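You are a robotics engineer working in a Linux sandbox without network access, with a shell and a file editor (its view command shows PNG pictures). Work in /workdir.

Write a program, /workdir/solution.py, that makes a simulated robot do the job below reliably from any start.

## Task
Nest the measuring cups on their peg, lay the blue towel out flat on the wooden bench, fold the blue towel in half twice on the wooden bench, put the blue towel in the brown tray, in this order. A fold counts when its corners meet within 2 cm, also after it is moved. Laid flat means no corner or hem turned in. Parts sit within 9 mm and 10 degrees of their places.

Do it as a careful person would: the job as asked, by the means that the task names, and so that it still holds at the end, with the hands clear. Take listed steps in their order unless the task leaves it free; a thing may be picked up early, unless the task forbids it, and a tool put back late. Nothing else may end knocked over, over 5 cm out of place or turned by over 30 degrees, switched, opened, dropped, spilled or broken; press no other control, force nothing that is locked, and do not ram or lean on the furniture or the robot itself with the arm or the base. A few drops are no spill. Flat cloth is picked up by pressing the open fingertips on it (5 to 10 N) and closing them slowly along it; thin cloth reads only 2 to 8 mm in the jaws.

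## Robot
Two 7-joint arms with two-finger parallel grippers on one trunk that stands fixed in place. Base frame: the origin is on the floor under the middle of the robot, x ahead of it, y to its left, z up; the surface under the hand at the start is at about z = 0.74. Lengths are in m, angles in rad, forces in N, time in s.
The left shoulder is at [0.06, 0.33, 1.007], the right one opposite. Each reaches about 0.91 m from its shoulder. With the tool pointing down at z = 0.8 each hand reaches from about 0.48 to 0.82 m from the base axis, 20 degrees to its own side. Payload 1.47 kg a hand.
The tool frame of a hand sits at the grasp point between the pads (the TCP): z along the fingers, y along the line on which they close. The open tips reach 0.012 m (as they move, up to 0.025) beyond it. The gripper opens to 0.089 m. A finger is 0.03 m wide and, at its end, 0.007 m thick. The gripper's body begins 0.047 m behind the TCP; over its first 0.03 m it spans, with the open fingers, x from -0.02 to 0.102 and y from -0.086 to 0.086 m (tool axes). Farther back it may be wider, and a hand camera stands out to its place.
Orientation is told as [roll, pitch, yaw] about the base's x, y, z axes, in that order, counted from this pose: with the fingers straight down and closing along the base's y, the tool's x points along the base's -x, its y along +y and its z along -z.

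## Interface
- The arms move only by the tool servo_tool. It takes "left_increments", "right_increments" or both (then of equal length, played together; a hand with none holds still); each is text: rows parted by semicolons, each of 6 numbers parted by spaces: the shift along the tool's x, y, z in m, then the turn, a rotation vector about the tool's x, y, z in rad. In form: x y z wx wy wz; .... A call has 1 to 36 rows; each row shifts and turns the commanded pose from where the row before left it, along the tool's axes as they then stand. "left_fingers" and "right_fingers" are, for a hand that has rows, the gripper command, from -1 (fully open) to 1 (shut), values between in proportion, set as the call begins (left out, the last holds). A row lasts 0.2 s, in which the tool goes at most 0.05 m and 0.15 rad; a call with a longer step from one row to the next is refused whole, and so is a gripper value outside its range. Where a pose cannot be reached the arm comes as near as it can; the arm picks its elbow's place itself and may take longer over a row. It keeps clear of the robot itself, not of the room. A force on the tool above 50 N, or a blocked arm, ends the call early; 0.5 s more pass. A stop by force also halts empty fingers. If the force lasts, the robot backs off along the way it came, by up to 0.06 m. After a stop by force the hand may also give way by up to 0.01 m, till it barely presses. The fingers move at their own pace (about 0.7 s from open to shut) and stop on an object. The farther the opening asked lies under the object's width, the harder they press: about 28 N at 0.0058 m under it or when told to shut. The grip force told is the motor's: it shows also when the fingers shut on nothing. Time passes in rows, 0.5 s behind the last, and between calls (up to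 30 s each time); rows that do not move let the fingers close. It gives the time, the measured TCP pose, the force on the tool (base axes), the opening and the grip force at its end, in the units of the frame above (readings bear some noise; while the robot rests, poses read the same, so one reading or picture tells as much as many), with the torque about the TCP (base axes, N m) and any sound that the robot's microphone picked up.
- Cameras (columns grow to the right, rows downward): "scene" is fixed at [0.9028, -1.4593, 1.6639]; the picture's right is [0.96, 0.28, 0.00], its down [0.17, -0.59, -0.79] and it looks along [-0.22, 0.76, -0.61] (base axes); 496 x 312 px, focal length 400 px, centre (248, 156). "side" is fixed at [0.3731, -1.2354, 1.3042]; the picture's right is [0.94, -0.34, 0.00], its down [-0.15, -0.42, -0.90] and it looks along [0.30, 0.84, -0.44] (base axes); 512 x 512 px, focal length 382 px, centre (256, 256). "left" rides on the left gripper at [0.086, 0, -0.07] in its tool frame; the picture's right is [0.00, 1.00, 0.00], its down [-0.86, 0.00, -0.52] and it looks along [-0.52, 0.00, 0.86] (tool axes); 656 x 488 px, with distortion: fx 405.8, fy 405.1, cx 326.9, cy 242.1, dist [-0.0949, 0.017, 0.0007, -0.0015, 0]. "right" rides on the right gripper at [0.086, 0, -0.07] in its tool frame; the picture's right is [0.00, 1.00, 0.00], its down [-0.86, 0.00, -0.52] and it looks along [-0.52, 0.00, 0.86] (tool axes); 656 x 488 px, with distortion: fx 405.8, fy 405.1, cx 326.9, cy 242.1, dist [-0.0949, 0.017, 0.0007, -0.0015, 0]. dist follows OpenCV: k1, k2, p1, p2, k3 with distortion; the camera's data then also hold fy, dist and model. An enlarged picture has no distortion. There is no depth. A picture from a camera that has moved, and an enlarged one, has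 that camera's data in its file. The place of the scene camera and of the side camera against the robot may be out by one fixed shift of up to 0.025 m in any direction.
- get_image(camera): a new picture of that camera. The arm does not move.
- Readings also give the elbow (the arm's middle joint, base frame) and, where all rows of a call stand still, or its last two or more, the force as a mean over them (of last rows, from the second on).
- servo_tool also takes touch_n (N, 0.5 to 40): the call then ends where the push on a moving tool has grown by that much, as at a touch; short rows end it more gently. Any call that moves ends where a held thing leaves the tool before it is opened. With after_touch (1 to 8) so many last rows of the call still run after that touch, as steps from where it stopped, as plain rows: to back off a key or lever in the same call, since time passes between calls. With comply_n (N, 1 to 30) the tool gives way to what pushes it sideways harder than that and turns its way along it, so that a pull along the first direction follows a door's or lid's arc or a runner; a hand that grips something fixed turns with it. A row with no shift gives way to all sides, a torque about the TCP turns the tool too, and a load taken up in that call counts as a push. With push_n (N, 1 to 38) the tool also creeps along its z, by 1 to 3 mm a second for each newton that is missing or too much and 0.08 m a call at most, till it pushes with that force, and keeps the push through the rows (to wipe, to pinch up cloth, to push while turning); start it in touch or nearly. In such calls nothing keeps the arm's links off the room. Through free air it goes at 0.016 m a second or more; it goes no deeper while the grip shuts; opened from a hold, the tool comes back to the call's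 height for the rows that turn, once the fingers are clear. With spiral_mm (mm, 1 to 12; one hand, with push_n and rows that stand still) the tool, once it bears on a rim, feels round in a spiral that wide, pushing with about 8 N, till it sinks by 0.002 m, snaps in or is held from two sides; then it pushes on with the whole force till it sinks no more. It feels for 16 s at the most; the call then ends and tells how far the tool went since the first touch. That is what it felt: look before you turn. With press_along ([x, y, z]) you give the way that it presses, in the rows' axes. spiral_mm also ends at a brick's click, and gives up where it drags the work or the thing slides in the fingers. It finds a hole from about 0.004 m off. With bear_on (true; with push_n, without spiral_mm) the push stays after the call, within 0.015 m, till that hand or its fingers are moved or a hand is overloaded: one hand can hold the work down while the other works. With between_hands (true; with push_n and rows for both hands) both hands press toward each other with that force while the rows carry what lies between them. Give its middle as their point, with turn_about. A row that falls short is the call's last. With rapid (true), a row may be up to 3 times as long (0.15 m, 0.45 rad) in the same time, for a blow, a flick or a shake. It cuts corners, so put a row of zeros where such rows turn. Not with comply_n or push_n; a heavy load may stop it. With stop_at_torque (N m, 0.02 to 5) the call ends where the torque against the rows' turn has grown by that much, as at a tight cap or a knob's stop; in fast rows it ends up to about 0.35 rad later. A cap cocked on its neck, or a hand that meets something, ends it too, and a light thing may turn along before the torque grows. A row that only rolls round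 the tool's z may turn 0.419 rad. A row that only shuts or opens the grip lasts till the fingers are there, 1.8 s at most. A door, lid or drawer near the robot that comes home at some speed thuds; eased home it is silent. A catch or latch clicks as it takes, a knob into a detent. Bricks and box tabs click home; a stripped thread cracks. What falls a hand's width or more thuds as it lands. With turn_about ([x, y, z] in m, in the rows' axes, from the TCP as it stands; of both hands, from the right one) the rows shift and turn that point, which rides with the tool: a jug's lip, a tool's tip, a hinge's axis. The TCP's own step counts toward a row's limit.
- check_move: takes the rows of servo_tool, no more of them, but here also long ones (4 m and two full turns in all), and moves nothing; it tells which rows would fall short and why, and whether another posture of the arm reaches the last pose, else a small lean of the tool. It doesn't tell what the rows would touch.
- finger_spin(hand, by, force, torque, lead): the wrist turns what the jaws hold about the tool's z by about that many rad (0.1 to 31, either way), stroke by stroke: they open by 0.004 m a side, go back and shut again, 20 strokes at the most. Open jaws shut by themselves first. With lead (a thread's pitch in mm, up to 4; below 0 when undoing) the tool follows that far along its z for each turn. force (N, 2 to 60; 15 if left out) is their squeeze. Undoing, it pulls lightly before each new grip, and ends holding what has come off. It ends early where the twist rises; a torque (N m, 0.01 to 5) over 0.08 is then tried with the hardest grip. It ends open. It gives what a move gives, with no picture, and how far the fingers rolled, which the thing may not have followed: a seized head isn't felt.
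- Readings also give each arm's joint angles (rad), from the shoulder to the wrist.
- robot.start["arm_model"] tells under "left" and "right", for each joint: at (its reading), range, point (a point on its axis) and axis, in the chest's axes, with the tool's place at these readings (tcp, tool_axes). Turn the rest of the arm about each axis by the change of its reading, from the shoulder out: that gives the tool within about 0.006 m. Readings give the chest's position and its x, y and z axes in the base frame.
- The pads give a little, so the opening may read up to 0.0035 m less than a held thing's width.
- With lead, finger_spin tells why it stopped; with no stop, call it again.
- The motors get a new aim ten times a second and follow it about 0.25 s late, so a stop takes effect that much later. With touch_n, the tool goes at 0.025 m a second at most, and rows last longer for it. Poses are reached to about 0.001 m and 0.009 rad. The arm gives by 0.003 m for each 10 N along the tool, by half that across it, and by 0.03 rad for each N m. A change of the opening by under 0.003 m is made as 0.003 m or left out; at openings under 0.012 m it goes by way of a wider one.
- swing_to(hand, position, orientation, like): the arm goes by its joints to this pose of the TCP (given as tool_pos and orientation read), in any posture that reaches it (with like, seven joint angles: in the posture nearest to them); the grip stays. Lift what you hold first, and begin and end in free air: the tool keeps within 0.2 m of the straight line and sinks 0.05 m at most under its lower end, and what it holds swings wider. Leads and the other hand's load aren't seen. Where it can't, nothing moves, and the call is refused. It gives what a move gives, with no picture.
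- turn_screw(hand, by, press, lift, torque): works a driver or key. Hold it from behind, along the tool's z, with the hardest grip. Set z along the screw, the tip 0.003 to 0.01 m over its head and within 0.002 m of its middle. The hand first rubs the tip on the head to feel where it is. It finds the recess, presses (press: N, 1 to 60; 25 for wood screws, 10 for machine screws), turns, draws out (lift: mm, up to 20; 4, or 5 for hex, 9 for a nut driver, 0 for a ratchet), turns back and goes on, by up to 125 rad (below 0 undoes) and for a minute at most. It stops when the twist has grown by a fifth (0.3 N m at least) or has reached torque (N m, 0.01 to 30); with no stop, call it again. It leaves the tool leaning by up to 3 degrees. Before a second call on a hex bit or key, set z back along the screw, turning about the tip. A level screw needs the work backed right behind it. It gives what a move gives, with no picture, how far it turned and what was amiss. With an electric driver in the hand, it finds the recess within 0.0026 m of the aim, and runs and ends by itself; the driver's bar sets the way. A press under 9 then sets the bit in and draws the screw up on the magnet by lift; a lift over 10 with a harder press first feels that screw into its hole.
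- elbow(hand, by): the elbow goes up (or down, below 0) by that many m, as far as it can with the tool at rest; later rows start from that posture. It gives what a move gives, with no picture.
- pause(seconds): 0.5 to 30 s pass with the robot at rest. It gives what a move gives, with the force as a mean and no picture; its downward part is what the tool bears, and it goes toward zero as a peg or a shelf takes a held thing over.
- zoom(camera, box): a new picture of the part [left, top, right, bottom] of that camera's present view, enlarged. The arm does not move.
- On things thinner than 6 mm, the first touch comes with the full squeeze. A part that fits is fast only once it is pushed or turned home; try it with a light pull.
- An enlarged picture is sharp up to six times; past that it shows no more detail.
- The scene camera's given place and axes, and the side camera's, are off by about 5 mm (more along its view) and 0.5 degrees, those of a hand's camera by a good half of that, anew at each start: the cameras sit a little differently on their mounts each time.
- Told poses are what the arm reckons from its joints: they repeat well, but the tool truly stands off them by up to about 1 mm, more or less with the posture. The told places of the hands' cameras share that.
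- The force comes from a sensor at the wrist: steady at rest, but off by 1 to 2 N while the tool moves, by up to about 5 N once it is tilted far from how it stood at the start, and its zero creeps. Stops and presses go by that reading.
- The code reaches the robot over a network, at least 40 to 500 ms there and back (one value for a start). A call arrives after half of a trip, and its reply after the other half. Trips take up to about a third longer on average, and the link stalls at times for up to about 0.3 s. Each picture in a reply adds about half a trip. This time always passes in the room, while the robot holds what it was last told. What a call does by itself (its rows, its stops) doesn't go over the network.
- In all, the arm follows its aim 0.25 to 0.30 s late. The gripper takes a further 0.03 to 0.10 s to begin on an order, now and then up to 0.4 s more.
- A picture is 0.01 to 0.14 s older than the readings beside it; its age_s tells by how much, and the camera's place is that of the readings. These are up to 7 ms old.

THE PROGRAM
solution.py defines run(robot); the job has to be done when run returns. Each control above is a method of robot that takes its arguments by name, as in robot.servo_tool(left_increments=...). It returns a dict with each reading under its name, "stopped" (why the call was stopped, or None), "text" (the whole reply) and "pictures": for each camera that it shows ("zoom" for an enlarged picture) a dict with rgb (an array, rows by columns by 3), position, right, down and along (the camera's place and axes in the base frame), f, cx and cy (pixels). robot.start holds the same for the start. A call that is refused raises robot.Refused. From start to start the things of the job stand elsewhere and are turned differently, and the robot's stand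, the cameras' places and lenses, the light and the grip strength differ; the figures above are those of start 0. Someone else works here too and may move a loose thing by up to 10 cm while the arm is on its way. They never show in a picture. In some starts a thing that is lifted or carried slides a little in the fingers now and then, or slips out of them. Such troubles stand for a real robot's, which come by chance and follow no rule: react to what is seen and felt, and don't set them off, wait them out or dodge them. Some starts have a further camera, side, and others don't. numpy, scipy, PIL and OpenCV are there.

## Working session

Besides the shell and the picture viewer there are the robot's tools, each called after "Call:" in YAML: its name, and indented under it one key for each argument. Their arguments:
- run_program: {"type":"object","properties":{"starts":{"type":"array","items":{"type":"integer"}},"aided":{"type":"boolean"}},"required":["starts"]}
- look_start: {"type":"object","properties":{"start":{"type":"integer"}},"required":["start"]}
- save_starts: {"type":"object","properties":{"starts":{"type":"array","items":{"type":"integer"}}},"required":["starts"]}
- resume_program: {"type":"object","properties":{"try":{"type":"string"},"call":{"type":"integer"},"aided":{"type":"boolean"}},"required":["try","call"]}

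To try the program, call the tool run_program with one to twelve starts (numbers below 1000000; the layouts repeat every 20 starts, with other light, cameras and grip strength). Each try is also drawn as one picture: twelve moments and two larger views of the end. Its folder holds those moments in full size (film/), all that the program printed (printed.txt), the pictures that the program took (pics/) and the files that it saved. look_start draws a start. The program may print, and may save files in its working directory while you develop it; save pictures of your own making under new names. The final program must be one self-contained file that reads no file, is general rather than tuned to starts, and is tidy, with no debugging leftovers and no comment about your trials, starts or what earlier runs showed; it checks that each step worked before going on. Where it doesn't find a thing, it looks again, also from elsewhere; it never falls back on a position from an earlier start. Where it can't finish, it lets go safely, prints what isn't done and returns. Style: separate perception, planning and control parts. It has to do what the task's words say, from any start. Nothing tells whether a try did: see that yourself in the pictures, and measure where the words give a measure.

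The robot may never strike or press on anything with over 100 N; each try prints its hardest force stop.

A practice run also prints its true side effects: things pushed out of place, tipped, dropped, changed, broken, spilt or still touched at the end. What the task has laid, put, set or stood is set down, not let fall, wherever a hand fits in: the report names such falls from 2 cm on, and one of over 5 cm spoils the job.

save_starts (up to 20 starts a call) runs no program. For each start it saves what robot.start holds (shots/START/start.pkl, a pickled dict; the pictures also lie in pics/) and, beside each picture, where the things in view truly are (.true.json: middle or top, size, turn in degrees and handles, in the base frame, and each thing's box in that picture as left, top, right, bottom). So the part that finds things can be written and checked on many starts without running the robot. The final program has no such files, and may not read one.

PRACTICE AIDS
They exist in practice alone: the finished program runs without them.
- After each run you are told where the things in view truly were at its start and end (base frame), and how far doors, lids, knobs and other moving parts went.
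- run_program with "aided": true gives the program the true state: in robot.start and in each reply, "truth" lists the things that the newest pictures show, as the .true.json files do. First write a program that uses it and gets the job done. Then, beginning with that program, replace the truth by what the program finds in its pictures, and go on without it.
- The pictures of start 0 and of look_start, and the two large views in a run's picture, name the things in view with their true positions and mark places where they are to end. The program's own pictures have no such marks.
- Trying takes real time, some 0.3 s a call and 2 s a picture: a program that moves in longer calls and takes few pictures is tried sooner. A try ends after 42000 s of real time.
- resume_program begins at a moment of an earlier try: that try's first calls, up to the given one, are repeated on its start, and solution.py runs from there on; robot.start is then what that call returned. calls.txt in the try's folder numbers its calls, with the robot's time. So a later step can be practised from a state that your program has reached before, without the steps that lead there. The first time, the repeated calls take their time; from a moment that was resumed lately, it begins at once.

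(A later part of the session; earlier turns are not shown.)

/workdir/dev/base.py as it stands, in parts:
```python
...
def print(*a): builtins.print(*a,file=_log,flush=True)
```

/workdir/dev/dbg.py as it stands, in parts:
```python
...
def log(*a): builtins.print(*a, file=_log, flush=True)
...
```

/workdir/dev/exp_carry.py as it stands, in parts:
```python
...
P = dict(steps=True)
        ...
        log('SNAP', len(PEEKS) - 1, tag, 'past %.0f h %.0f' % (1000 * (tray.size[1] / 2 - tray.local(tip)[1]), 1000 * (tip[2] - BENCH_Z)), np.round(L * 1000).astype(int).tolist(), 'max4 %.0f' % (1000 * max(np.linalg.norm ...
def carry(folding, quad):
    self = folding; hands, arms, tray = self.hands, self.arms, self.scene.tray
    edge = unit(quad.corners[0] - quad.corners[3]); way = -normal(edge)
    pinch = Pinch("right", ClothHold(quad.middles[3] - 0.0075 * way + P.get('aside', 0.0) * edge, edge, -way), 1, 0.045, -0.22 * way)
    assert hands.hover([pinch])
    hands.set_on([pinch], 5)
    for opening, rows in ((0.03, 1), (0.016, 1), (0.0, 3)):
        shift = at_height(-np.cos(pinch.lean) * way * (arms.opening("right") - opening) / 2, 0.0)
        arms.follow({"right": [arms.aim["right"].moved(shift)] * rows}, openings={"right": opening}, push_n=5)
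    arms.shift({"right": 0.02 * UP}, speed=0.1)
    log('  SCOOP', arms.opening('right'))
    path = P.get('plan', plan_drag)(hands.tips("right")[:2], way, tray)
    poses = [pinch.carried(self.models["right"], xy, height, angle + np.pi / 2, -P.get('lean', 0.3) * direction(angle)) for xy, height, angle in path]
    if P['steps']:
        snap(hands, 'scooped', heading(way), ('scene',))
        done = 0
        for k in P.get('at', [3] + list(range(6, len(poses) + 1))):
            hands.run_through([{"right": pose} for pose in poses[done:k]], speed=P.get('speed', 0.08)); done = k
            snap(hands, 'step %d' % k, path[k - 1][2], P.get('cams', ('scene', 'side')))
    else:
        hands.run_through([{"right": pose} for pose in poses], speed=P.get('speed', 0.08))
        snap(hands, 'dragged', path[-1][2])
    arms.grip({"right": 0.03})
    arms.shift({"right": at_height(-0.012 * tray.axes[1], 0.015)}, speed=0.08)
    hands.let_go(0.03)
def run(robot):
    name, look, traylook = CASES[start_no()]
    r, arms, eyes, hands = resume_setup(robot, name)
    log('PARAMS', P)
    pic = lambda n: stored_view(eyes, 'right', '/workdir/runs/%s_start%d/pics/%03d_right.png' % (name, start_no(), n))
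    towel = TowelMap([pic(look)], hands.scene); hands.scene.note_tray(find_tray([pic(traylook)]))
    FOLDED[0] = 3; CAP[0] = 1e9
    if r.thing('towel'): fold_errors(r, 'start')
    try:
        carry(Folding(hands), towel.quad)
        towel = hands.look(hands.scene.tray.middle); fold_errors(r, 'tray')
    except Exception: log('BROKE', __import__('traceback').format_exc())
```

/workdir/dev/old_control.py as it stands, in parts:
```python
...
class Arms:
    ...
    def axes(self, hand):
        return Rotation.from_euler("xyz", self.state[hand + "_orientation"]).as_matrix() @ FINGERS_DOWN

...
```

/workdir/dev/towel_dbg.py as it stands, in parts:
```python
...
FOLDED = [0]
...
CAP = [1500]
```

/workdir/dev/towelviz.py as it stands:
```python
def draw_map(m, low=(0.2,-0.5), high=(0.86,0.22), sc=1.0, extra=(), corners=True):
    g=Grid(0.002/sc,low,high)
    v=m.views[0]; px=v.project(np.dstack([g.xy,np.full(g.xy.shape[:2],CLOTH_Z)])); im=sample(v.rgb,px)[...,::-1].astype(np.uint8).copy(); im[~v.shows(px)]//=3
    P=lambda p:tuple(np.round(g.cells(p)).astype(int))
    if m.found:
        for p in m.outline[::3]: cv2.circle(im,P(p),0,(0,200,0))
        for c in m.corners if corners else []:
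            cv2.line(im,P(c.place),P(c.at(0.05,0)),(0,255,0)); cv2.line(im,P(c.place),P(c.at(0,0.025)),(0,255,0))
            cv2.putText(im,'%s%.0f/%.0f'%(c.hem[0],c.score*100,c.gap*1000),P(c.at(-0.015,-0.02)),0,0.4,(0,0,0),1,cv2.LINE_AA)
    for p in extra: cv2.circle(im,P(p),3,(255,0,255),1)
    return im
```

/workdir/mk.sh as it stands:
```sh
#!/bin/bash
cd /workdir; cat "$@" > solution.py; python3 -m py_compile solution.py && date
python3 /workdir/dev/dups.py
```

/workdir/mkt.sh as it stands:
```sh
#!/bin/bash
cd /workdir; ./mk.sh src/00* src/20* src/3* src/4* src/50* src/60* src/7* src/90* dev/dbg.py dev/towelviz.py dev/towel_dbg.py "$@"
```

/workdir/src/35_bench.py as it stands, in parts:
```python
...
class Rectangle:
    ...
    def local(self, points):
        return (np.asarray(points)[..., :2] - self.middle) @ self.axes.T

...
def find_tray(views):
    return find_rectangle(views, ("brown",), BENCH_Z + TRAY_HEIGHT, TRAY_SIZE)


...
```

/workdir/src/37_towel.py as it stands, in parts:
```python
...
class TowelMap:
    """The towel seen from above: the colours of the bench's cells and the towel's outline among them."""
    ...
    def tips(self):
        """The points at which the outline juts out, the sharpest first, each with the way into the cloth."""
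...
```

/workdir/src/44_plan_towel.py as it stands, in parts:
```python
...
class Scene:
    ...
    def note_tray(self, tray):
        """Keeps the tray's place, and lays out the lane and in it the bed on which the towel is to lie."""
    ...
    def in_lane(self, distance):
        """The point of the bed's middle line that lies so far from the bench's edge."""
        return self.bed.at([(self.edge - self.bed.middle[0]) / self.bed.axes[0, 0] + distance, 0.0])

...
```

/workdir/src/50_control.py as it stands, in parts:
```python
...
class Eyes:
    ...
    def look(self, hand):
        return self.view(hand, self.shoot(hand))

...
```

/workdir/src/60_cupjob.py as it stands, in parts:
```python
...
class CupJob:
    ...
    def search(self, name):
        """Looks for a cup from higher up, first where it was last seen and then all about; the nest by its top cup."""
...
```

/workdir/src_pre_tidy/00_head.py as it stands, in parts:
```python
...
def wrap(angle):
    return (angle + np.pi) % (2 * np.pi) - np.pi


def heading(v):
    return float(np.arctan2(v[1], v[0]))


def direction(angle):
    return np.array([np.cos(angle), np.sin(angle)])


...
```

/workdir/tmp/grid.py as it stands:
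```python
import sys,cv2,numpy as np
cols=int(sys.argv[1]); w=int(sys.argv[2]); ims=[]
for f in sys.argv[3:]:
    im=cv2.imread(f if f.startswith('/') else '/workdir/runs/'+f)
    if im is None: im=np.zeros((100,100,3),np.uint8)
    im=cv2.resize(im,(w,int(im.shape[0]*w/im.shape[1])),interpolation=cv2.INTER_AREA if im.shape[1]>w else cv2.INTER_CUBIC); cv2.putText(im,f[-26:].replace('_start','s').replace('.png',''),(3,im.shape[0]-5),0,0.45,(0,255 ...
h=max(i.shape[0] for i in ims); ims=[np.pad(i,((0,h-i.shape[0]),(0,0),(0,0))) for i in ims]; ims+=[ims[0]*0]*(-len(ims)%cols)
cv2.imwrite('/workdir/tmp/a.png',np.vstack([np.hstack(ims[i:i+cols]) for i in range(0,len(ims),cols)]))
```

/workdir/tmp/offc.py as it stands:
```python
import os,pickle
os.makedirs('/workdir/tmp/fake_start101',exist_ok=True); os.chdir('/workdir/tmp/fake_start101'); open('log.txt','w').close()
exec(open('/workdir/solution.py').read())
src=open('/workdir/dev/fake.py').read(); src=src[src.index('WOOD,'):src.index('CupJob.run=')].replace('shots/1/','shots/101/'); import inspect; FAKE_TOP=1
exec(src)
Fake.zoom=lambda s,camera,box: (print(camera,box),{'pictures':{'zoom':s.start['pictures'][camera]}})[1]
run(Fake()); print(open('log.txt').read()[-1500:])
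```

View /workdir/tmp/a.png

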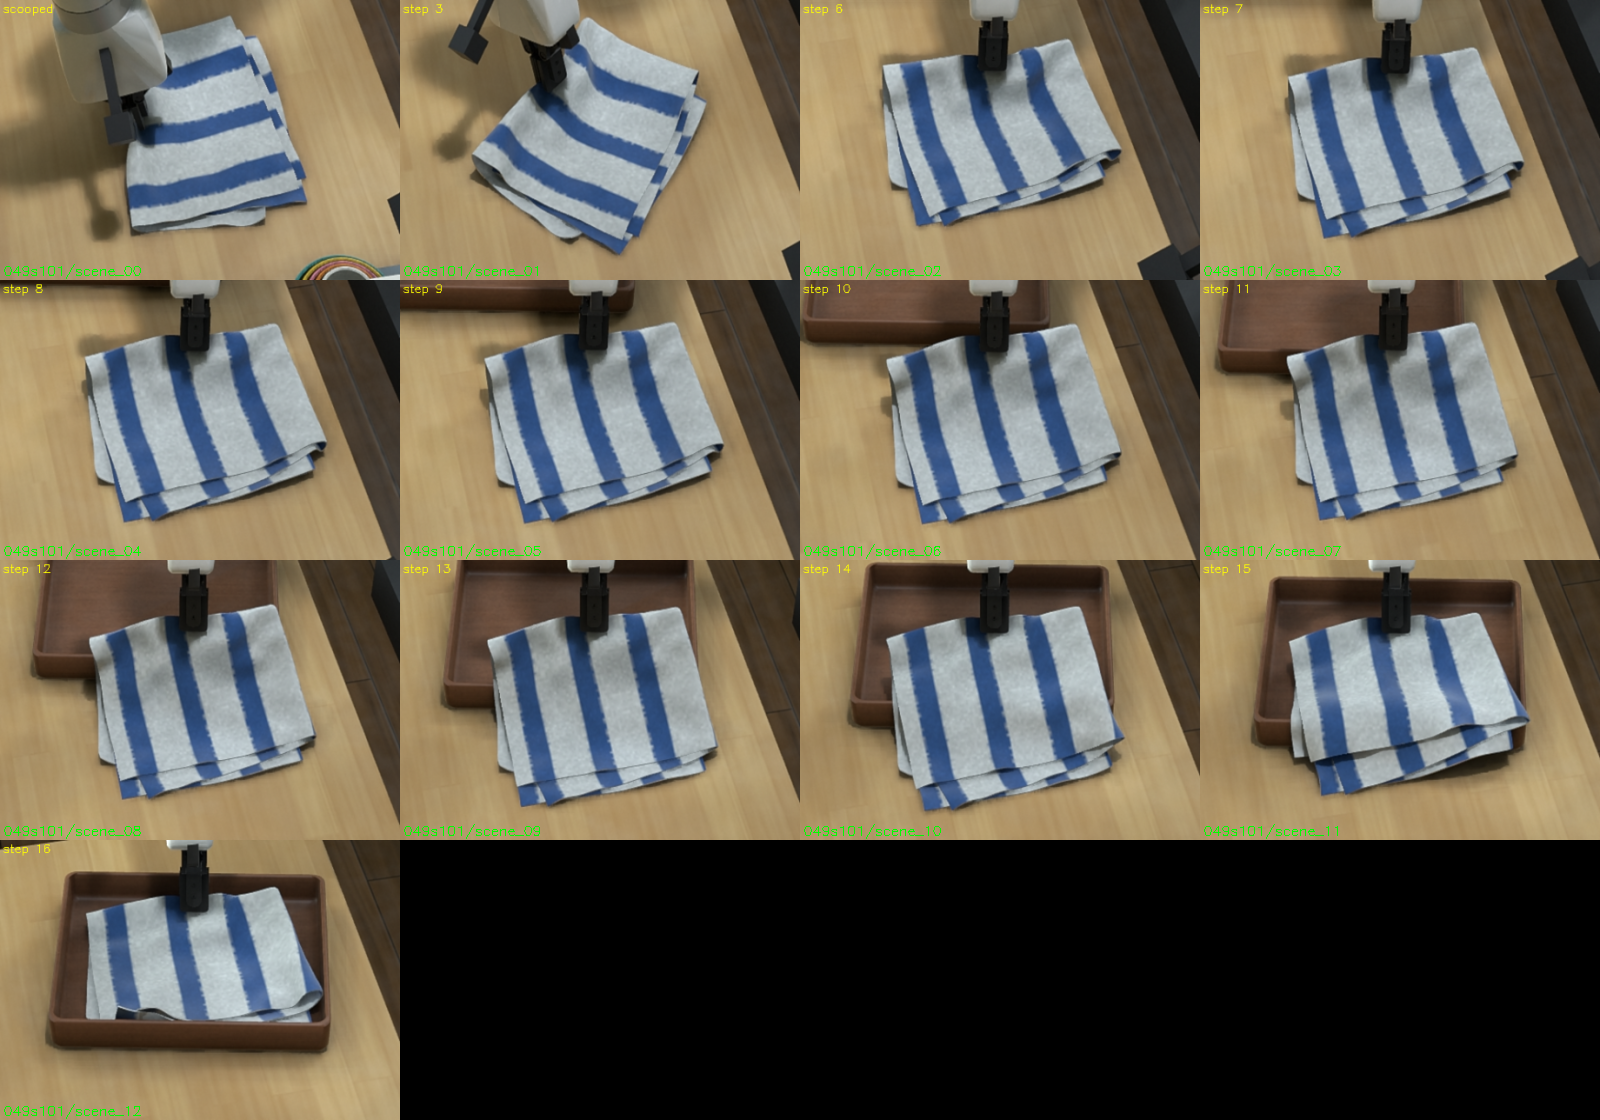

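```bash
cd /workdir; head -3 runs/049_start101/log.txt | cut -c1-100; sed -n 326,332p runs/049_start101/calls.txt; sed -n 326,332p runs/047_start101/calls.txt; for d in src_bak_0*; do echo "$d: $(grep -h -A1 'np.interp(past' $d/*.py | head -2 | tr '\n' ' ')"; done; python3 tmp/grid.py 4 400 $(cd runs; ls 049_start101/side_*.png)
```

```text
PARAMS {'steps': True}
ERR start pairs [4. 7. 0.] [49. 11.  4.] max4 70 flat4 70 top 0.762 [[-14, -11, 1], [-18, -19, 1], [
#1 t=714.2 w=6 servo[18] right_fi=-0.01 l [0.36  0.399 1.079] [ 0.    0.   -3.14] F[ 0.  -0.9  0.6] 
326 700.5 s servo_tool
327 700.7 s get_image
328 703.9 s swing_to
329 707.1 s servo_tool
330 707.3 s get_image
331 714.2 s servo_tool
332 715.5 s servo_tool
326 695.5 s servo_tool
327 695.7 s get_image
328 698.9 s swing_to
329 702.2 s servo_tool
330 702.4 s get_image
331 707.9 s servo_tool
332 709.5 s servo_tool
src_bak_015: 
src_bak_029: 
src_bak_030:     heights = np.interp(past_rim, (-0.12, -0.04, 0.03, 0.12, past_rim[-1]), (0.03, STYLE.get('lift', 0.085), STYLE.get('lift', 0.085), 0.045, 0.024))     turned = np.interp(t[:, 0], (0.0, 0.6), (0.0, wrap(heading(into) - heading(way)))) 
src_bak_032:     heights = np.interp(past_rim, (-0.12, -0.04, 0.03, 0.12, past_rim[-1]), (0.03, STYLE.get('lift', 0.085), STYLE.get('lift', 0.085), 0.045, 0.024))     turned = np.interp(t[:, 0], (0.0, 0.6), (0.0, wrap(heading(into) - heading(way)))) 
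src_bak_034:     heights = np.interp(past_rim, (-0.12, -0.04, 0.03, 0.12, past_rim[-1]), (0.03, STYLE.get('lift', 0.085), STYLE.get('lift', 0.085), 0.045, 0.024))     turned = np.interp(t[:, 0], (0.0, 0.6), (0.0, wrap(heading(into) - heading(way)))) 
src_bak_035:     heights = np.interp(past_rim, (-0.14, -0.06, 0.03, 0.12, past_rim[-1]), (0.035, 0.085, 0.085, 0.045, 0.024))     return [(point, height, angle) for (point, _, angle), height in zip(path, heights)] 
src_bak_038:     heights = np.interp(past_rim, (-0.14, -0.06, 0.03, 0.12, past_rim[-1]), (0.035, 0.085, 0.085, 0.045, 0.024))     return [(point, height, angle) for (point, _, angle), height in zip(path, heights)] 
src_bak_039:     heights = np.interp(past_rim, (-0.14, -0.06, 0.03, 0.12, past_rim[-1]), (0.035, 0.085, 0.085, 0.045, 0.024))     return [(point, height, angle) for (point, _, angle), height in zip(path, heights)] 
src_bak_040:     heights = np.interp(past_rim, (-0.14, -0.06, 0.03, 0.12, past_rim[-1]), (0.035, 0.085, 0.085, 0.045, 0.024))     return [(point, height, angle) for (point, _, angle), height in zip(path, heights)] 
src_bak_042:     heights = np.interp(past_rim, (-0.14, -0.06, 0.03, 0.12, past_rim[-1]), (0.035, 0.085, 0.085, 0.045, 0.024))     return [(point, height, angle) for (point, _, angle), height in zip(path, heights)] 
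src_bak_044:     heights = np.interp(past_rim, (-0.14, -0.06, 0.03, 0.12, past_rim[-1]), (0.035, 0.085, 0.085, 0.045, 0.024))     return [(point, height, angle) for (point, _, angle), height in zip(path, heights)] 
src_bak_046:     heights = np.interp(past_rim, (-0.14, -0.06, 0.03, 0.12, past_rim[-1]), (0.035, 0.085, 0.085, 0.045, 0.024))     return [(point, height, angle) for (point, _, angle), height in zip(path, heights)] 
src_bak_047:     heights = np.interp(past_rim, (-0.14, -0.06, 0.03, 0.12, past_rim[-1]), (0.035, 0.085, 0.085, 0.045, 0.024))     return [(point, height, angle) for (point, _, angle), height in zip(path, heights)] 
```

View /workdir/tmp/a.png

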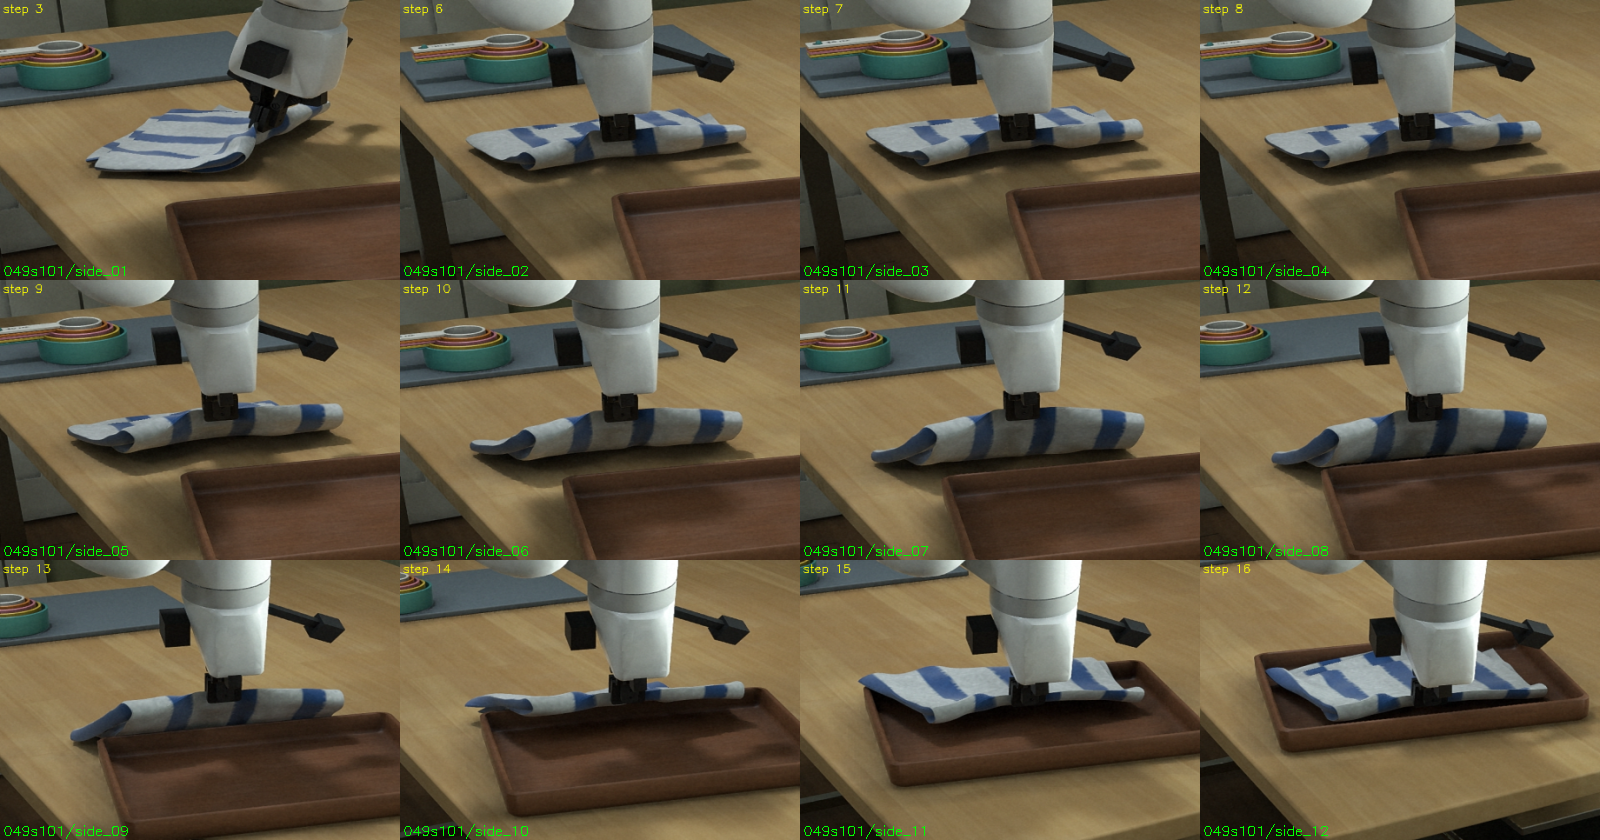

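```bash
cd /workdir; python3 - <<'E'
import re
s=open('dev/exp_carry.py').read()
s=s.replace('''    towel = TowelMap([pic(look)], hands.scene); hands.scene.note_tray(find_tray([pic(traylook)]))
    FOLDED[0] = 3; CAP[0] = 1e9
''','''    hands.scene.note_tray(find_tray([pic(traylook)]))
    FOLDED[0] = 3; CAP[0] = 1e9
    towel = hands.look(hands.scene.in_lane(0.22))
''')
s=s.replace('''    path = P.get('plan', plan_drag)(hands.tips("right")[:2], way, tray)
''','''    path = drag_path(hands.tips("right")[:2], way, tray, P['knots'])
    past = np.array([tray.size[1] / 2 - tray.local(p)[1] for p, _, _ in path])
    P['at'] = sorted({int(np.abs(past - a).argmin()) + 1 for a in P['snaps']} | {len(path)})
''')
s=s.replace('def carry(folding, quad):','''def drag_path(spot, way, tray, knots):
    into, pivot = -tray.axes[1], spot - 0.12 * way
    path = [(pivot + 0.12 * direction(angle), 0.035, angle)
            for angle in heading(way) + np.linspace(0.0, wrap(heading(into) - heading(way)), 7)[1:]]
    start, end = path[-1][0], tray.middle + (knots[-1][0] - tray.size[1] / 2) * into
    lead, t = np.linalg.norm(end - start) / 3 * into, np.linspace(0, 1, 29)[1:, None] ** 0.7
    curve = np.hstack([(1 - t) ** 3, 3 * t * (1 - t) ** 2, 3 * t * t * (1 - t), t ** 3])
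    path += [(point, 0.0, heading(into)) for point in curve @ [start, start + 0.3 * lead, end - 1.6 * lead, end]]
    past_rim = [tray.size[1] / 2 - tray.local(point)[1] for point, _, _ in path]
    heights = np.interp(past_rim, *np.transpose(knots))
    return [(point, height, angle) for (point, _, angle), height in zip(path, heights)]
def carry(folding, quad):''')
open('dev/exp_carry.py','w').write(s)
E
cat > dev/params.py <<'E'
P.update(knots=[(-0.14, 0.035), (-0.04, 0.11), (0.125, 0.11), (0.15, 0.09), (0.17, 0.06), (0.184, 0.024)], snaps=[0.0, 0.06, 0.09, 0.11, 0.125, 0.15, 0.17])
E
./mkt.sh dev/exp_carry.py; python3 tmp/offc.py | tail -3 | cut -c1-200
```

```text
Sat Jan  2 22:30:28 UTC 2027
LOOK 2 call 47 t=44 held [] area 0.651 open None  None
  QUAD sides [0.163 0.357 0.72  0.374] gaps [  1.   2. 121. 180.] len [293 344 394 417 420 420 420 419 420 420] wid [184 225 272 249 238 234 244 260 287 233]
```

Call:
resume_program:
  try: "047_start101"
  call: 330
  aided: true

```text
start 101: the program ran to its end; ended at 760 s after 41 calls; force stops 0; side effects: none; picture: runs/050_start101/film.png
truly, at the start (base frame, m): teal measuring cup middle [0.376, 0.245, 0.784], turned -93.0 degrees; yellow measuring cup middle [0.342, 0.414, 0.774], turned -36.0 degrees; pink measuring cup middle [0.528, 0.246, 0.772], turned -163.0 degrees; orange measuring cup middle [0.742, 0.291, 0.76], turned 142.0 degrees; white measuring cup middle [0.556, 0.413, 0.772], turned -145.0 degrees; blue towel middle [0.448, -0.02, 0.759], its own corners [[0.518, -0.128, 0.741], [0.47, 0.037, 0.741], [0.515, 0.026, 0.761], [0.332, -0.106, 0.742]], 29% lying open; wooden bench top [0.665, -0.06, 0.74], turned -90.0 degrees; linen tray top [0.459, -0.418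, 0.746], turned -103.0 degrees; cup board middle [0.476, 0.299, 0.746], turned -93.0 degrees; brown tray middle [0.459, -0.418, 0.757], turned -103.0 degrees
truly, at the end (base frame, m): teal measuring cup middle [0.376, 0.245, 0.784], turned -93.0 degrees; yellow measuring cup middle [0.371, 0.245, 0.777], turned -93.0 degrees; pink measuring cup middle [0.368, 0.245, 0.782], turned -93.0 degrees; orange measuring cup middle [0.365, 0.244, 0.787], turned -93.0 degrees; white measuring cup middle [0.362, 0.245, 0.792], turned -93.0 degrees; blue towel middle [0.451, -0.408, 0.755], its own corners [[0.574, -0.371, 0.747], [0.533, -0.324, 0.78], [0.557, -0.334, 0.78], [0.579, -0.415, 0.756]], 28% lying open; wooden bench top [0.665, -0.06, 0.74], turned -90.0 degrees; linen tray top [0.458, -0.42, 0.746], turned -103.0 degrees; cup board middle [0.476, 0.299, 0.746], turned -93.0 degrees
```

```bash
cd /workdir; grep -vE '^#' runs/050_start101/log.txt | cut -c1-250; python3 tmp/grid.py 4 400 $(cd runs; ls 050_start101/scene_0[1-9].png 050_start101/side_*.png)
```

```text
PARAMS {'steps': True, 'knots': [(-0.14, 0.035), (-0.04, 0.11), (0.125, 0.11), (0.15, 0.09), (0.17, 0.06), (0.184, 0.024)], 'snaps': [0.0, 0.06, 0.09, 0.11, 0.125, 0.15, 0.17]}
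LOOK 1 call 2 t=714 held [] area 0.287 open 0.29  [[0.391, 0.078, 0.742], [0.387, 0.071, 0.742], [0.396, 0.099, 0.746], [0.445, 0.11, 0.75]]
  QUAD sides [0.194 0.252 0.179 0.226] gaps [ 6. 12. 29.  5.] len [184 193 190 188 186 184 186 184 181 159] wid [226 229 232 238 242 246 249 242 242 212]
ERR start pairs [4. 7. 0.] [49. 11.  4.] max4 70 flat4 70 top 0.762 [[-14, -11, 1], [-18, -19, 1], [-9, 10, 5], [40, 21, 9]]
  SCOOP 0.0019
SNAP 0 scooped past -302 h 18 [[-164, 81, 2], [-168, 72, 1], [-163, 101, 5], [-113, 117, 9]] max4 71
SNAP 1 step 20 past -6 h 109 [[-100, 89, 1], [-130, 56, 0], [-127, 84, 0], [-65, 109, 9]] max4 85
SNAP 2 step 25 past 58 h 109 [[-115, 91, 0], [-153, 47, 1], [-153, 76, 2], [-97, 107, 7]] max4 82
SNAP 3 step 27 past 85 h 110 [[-115, 94, 4], [-157, 51, 0], [-156, 79, 3], [-103, 105, 8]] max4 77
SNAP 4 step 29 past 113 h 110 [[-132, 97, 28], [-167, 52, 0], [-167, 78, 0], [-125, 109, 34]] max4 79
SNAP 5 step 30 past 126 h 109 [[-85, 104, 6], [-121, 54, 42], [-119, 85, 39], [-40, 114, 15]] max4 105
SNAP 6 step 32 past 155 h 83 [[-114, 101, 6], [-150, 51, 41], [-148, 80, 39], [-70, 114, 15]] max4 105
SNAP 7 step 33 past 170 h 61 [[-129, 102, 6], [-165, 51, 40], [-163, 79, 39], [-87, 116, 15]] max4 105
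SNAP 8 step 34 past 183 h 24 [[-144, 103, 6], [-180, 51, 39], [-176, 78, 39], [-102, 118, 15]] max4 105
LOOK 2 call 41 t=760 held [] area 0.295 open 0.28  [[0.574, -0.371, 0.747], [0.533, -0.324, 0.78], [0.557, -0.334, 0.78], [0.579, -0.415, 0.756]]
  QUAD sides [0.269 0.195 0.174 0.208] gaps [27. 27.  1.  4.] len [213 235 241 238 250 240 230 221 213 206] wid [216 213 200 204 199 200 196 192 187 176]
ERR tray pairs [ 41. -47. -33.] [ 22. -81. -24.] max4 105 flat4 102 top 0.784 [[13, -10, 6], [-28, 37, 39], [-4, 27, 39], [18, -54, 15]]
```

View /workdir/tmp/a.png

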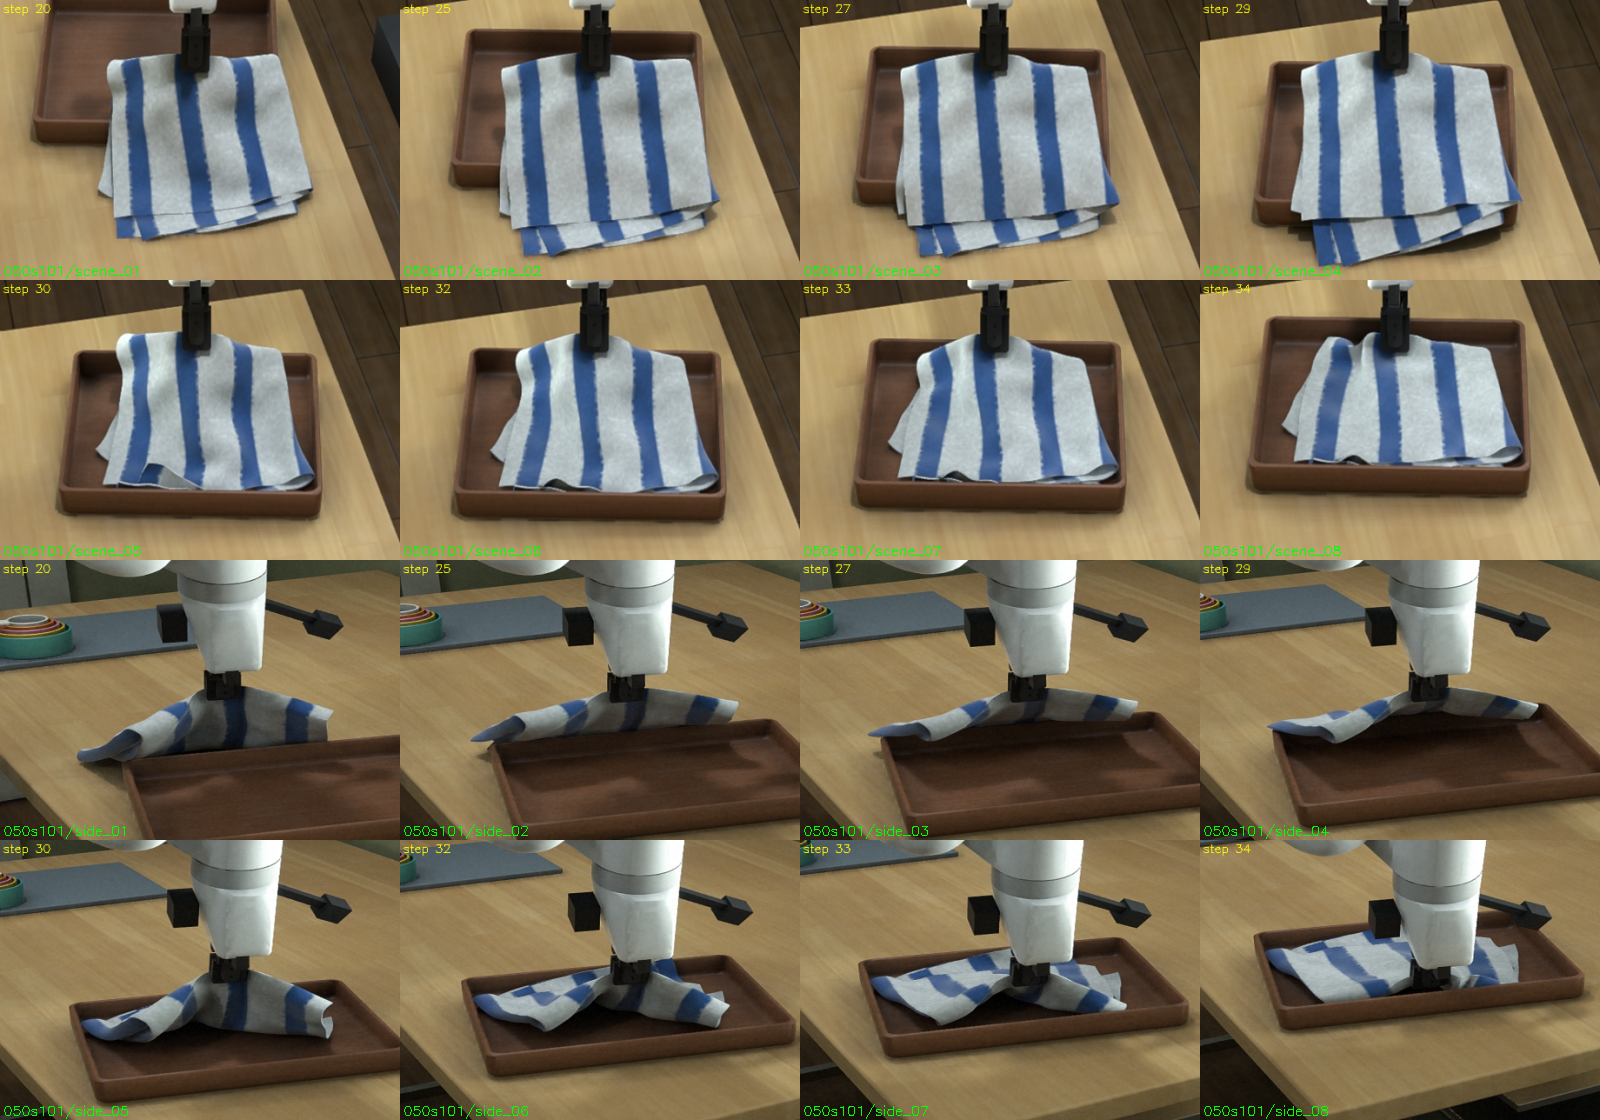

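```bash
cd /workdir; cat > dev/params.py <<'E'
P.update(knots=[(-0.14, 0.035), (-0.06, 0.075), (0.0, 0.07), (0.04, 0.04), (0.07, 0.02), (0.186, 0.02)], snaps=[0.0, 0.05, 0.09, 0.11, 0.125, 0.15, 0.17])
E
./mkt.sh dev/exp_carry.py
```

```text
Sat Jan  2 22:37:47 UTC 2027
```

Call:
resume_program:
  try: "047_start101"
  call: 330
  aided: true

```text
start 101: the program ran to its end; ended at 758 s after 41 calls; force stops 0; side effects: none; picture: runs/051_start101/film.png
truly, at the start (base frame, m): teal measuring cup middle [0.376, 0.245, 0.784], turned -93.0 degrees; yellow measuring cup middle [0.342, 0.414, 0.774], turned -36.0 degrees; pink measuring cup middle [0.528, 0.246, 0.772], turned -163.0 degrees; orange measuring cup middle [0.742, 0.291, 0.76], turned 142.0 degrees; white measuring cup middle [0.556, 0.413, 0.772], turned -145.0 degrees; blue towel middle [0.448, -0.02, 0.759], its own corners [[0.518, -0.128, 0.741], [0.47, 0.037, 0.741], [0.515, 0.026, 0.761], [0.332, -0.106, 0.742]], 29% lying open; wooden bench top [0.665, -0.06, 0.74], turned -90.0 degrees; linen tray top [0.459, -0.418, 0.746], turned -103.0 degrees; cup board middle [0.476, 0.299, 0.746], turned -93.0 degrees; brown tray middle [0.459, -0.418, 0.757], turned -103.0 degrees
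truly, at the end (base frame, m): teal measuring cup middle [0.376, 0.245, 0.784], turned -93.0 degrees; yellow measuring cup middle [0.371, 0.245, 0.777], turned -93.0 degrees; pink measuring cup middle [0.368, 0.245, 0.782], turned -93.0 degrees; orange measuring cup middle [0.365, 0.244, 0.787], turned -93.0 degrees; white measuring cup middle [0.362, 0.245, 0.792], turned -93.0 degrees; blue towel middle [0.45, -0.414, 0.752], its own corners [[0.568, -0.365, 0.75], [0.533, -0.33, 0.778], [0.555, -0.337, 0.779], [0.579, -0.374, 0.756]], 29% lying open; wooden bench top [0.665, -0.06, 0.74], turned -90.0 degrees; linen tray top [0.458, -0.424, 0.746], turned -103.0 degrees; cup board middle [0.476, 0.299, 0.746], turned -93.0 degrees
```

```bash
cd /workdir; R=$(ls runs | tail -1); grep -vE '^#' runs/$R/log.txt | cut -c1-250; python3 tmp/grid.py 4 400 $(cd runs; ls $R/scene_0[1-9].png $R/side_*.png)
```

```text
PARAMS {'steps': True, 'knots': [(-0.14, 0.035), (-0.06, 0.075), (0.0, 0.07), (0.04, 0.04), (0.07, 0.02), (0.186, 0.02)], 'snaps': [0.0, 0.05, 0.09, 0.11, 0.125, 0.15, 0.17]}
LOOK 1 call 2 t=713 held [] area 0.287 open 0.29  [[0.391, 0.078, 0.742], [0.387, 0.071, 0.742], [0.396, 0.099, 0.746], [0.445, 0.11, 0.75]]
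  QUAD sides [0.192 0.255 0.18  0.225] gaps [ 6. 12. 30.  3.] len [184 192 190 188 186 184 184 182 180 159] wid [228 229 232 238 242 246 252 245 241 211]
ERR start pairs [4. 7. 0.] [49. 11.  4.] max4 70 flat4 70 top 0.762 [[-14, -11, 1], [-18, -19, 1], [-9, 10, 5], [40, 21, 9]]
  SCOOP 0.0019
SNAP 0 scooped past -302 h 19 [[-164, 80, 2], [-169, 72, 1], [-163, 101, 5], [-114, 117, 9]] max4 71
SNAP 1 step 20 past -5 h 70 [[-140, 75, 3], [-167, 44, 0], [-167, 74, 0], [-117, 101, 10]] max4 76
SNAP 2 step 24 past 47 h 35 [[-158, 77, 1], [-190, 37, 1], [-191, 66, 1], [-144, 96, 9]] max4 75
SNAP 3 step 27 past 86 h 20 [[-147, 87, 1], [-184, 43, 1], [-184, 72, 1], [-138, 101, 7]] max4 74
SNAP 4 step 29 past 114 h 20 [[-146, 84, 17], [-179, 44, 0], [-180, 71, 0], [-136, 100, 7]] max4 70
SNAP 5 step 30 past 127 h 20 [[-146, 86, 33], [-169, 46, 1], [-174, 73, 0], [-146, 100, 38]] max4 69
SNAP 6 step 32 past 157 h 20 [[-150, 91, 31], [-124, 43, 54], [-131, 69, 63], [-143, 105, 21]] max4 72
SNAP 7 step 33 past 171 h 20 [[-156, 93, 11], [-163, 48, 48], [-163, 75, 49], [-149, 106, 16]] max4 68
SNAP 8 step 34 past 186 h 21 [[-155, 94, 9], [-182, 53, 37], [-179, 76, 38], [-148, 107, 16]] max4 67
LOOK 2 call 41 t=758 held [] area 0.306 open 0.29  [[0.568, -0.365, 0.75], [0.533, -0.33, 0.778], [0.555, -0.337, 0.779], [0.579, -0.374, 0.756]]
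  QUAD sides [0.261 0.185 0.222 0.209] gaps [30. 19.  4.  7.] len [217 246 254 248 244 239 236 229 228 226] wid [175 200 202 202 205 203 197 191 186 183]
ERR tray pairs [ 35. -35. -28.] [ 24. -37. -23.] max4 67 flat4 64 top 0.779 [[9, -13, 9], [-26, 22, 37], [-4, 15, 38], [20, -22, 15]]
```

View /workdir/tmp/a.png

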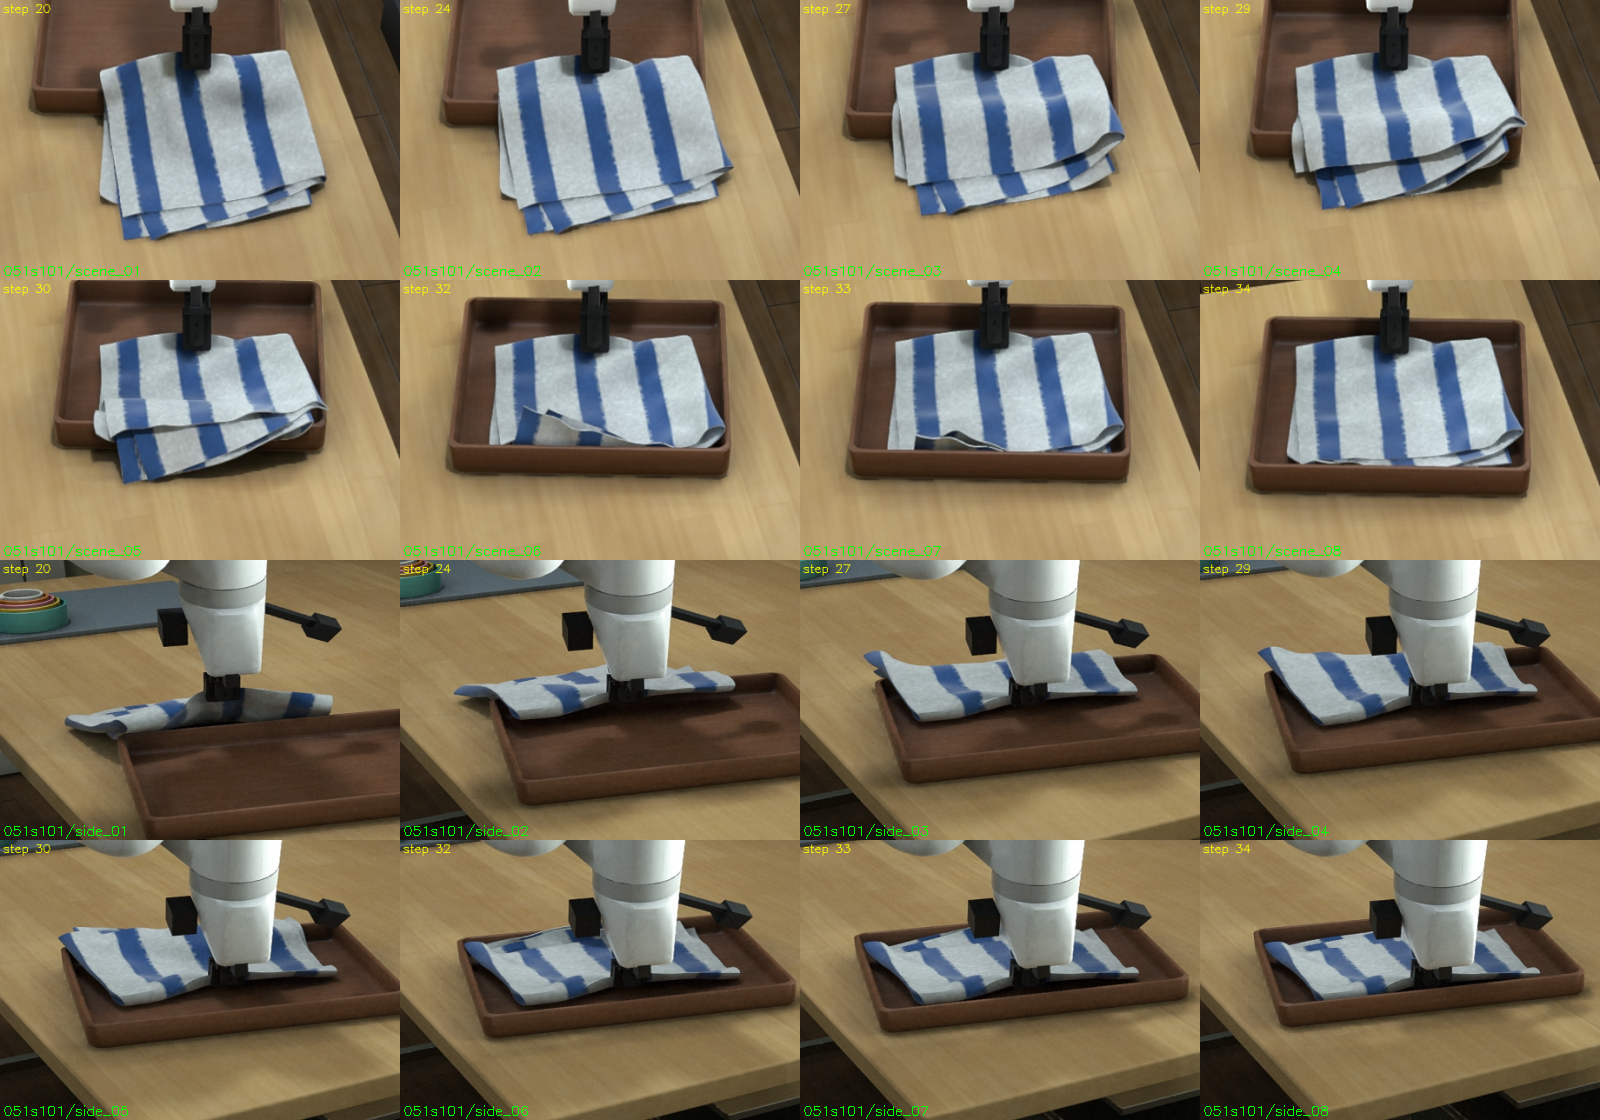

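```bash
cd /workdir; cat > tmp/carry2.py <<'E'
import sys,glob,re,numpy as np,ast
rows=[]
for d in sorted(sum((glob.glob(f'runs/{r}_start*') for r in sys.argv[1:]),[])):
    try: L=[l for l in open(d+'/log.txt') if not l.startswith('#')]
    except: continue
    tray=None;pre=None;way=None;last=None;sc=0;att=0
    for l in L:
        if l.startswith('ATTEMPT'): att=int(l.split()[1])
        if l.startswith('TRAY'):
            v=re.findall(r'-?\d+\.?\d*',l); tray=np.array(v[:2],float),float(v[2])
        if l.startswith('LOOK') and '[[' in l: last=np.array(ast.literal_eval(l[l.rindex('[['):].strip())); t=int(re.search(r't=(\d+)',l).group(1))
        if l.startswith('ACTION carry'):
            v=np.array(re.findall(r'-?\d+\.?\d*',l),float); spot,way=v[:2],v[2:4]; pre=last
        if 'SCOOP' in l: sc=float(l.split()[1])*1000
        if l.startswith('RESULT 3') and pre is not None and tray is not None and float(l.split()[-1])>0.5:
            hem=l.split()[5]; outer=[0,3] if hem=='white' else [1,2]; inner=[k for k in range(4) if k not in outer]
            n=lambda v:np.array([-v[1],v[0]]); into=-n(np.array([np.cos(tray[1]),np.sin(tray[1])])); end=tray[0]+0.064*into
            A=np.c_[(pre[:,:2]-spot)@way,(pre[:,:2]-spot)@n(way)]*1000; B=np.c_[(last[:,:2]-end)@into,(last[:,:2]-end)@n(into)]*1000
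            s=np.sign(A[:,1].mean()); A[:,1]*=s; B[:,1]*=s
            top=max(outer,key=lambda k:pre[k,2]); rest=[k for k in range(4) if k!=top]; bot=[k for k in outer if k!=top][0]
            th=np.degrees(np.arctan2(B[inner,1].mean(),-B[inner,0].mean())-np.arctan2(A[inner,1].mean(),-A[inner,0].mean()))
            mv=(B-B[inner].mean(0))-(A-A[inner].mean(0))
            rows.append((th,'%s A%d t=%4d side %+d sc %.1f theta %5.1f  end %s top moved %s bottom moved %s max4 %2.0f -> %2.0f  trayang %.2f dx %.0f'%(d[5:],att,t,s,sc,th,B[inner].mean(0).round(),mv[top].round(),mv[bot].round(),1000*max(np.linalg.norm(a-b) for a in pre for b in pre),1000*max(np.linalg.norm(a-b) for a in last for b in last),tray[1],1000*(tray[0][0]-(spot-0.12*way)[0]))))
            pre=None
for th,r in sorted(rows): print(r)
E
python3 tmp/carry2.py 035 038 039 041 042 044 046
```

```text
Traceback (most recent call last):
  File "/workdir/tmp/carry2.py", line 15, in <module>
    if l.startswith('RESULT 3') and pre is not None and tray is not None and float(l.split()[-1])>0.5:
                                                                             ~~~~~^^^^^^^^^^^^^^^
ValueError: could not convert string to float: 't=497'
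```

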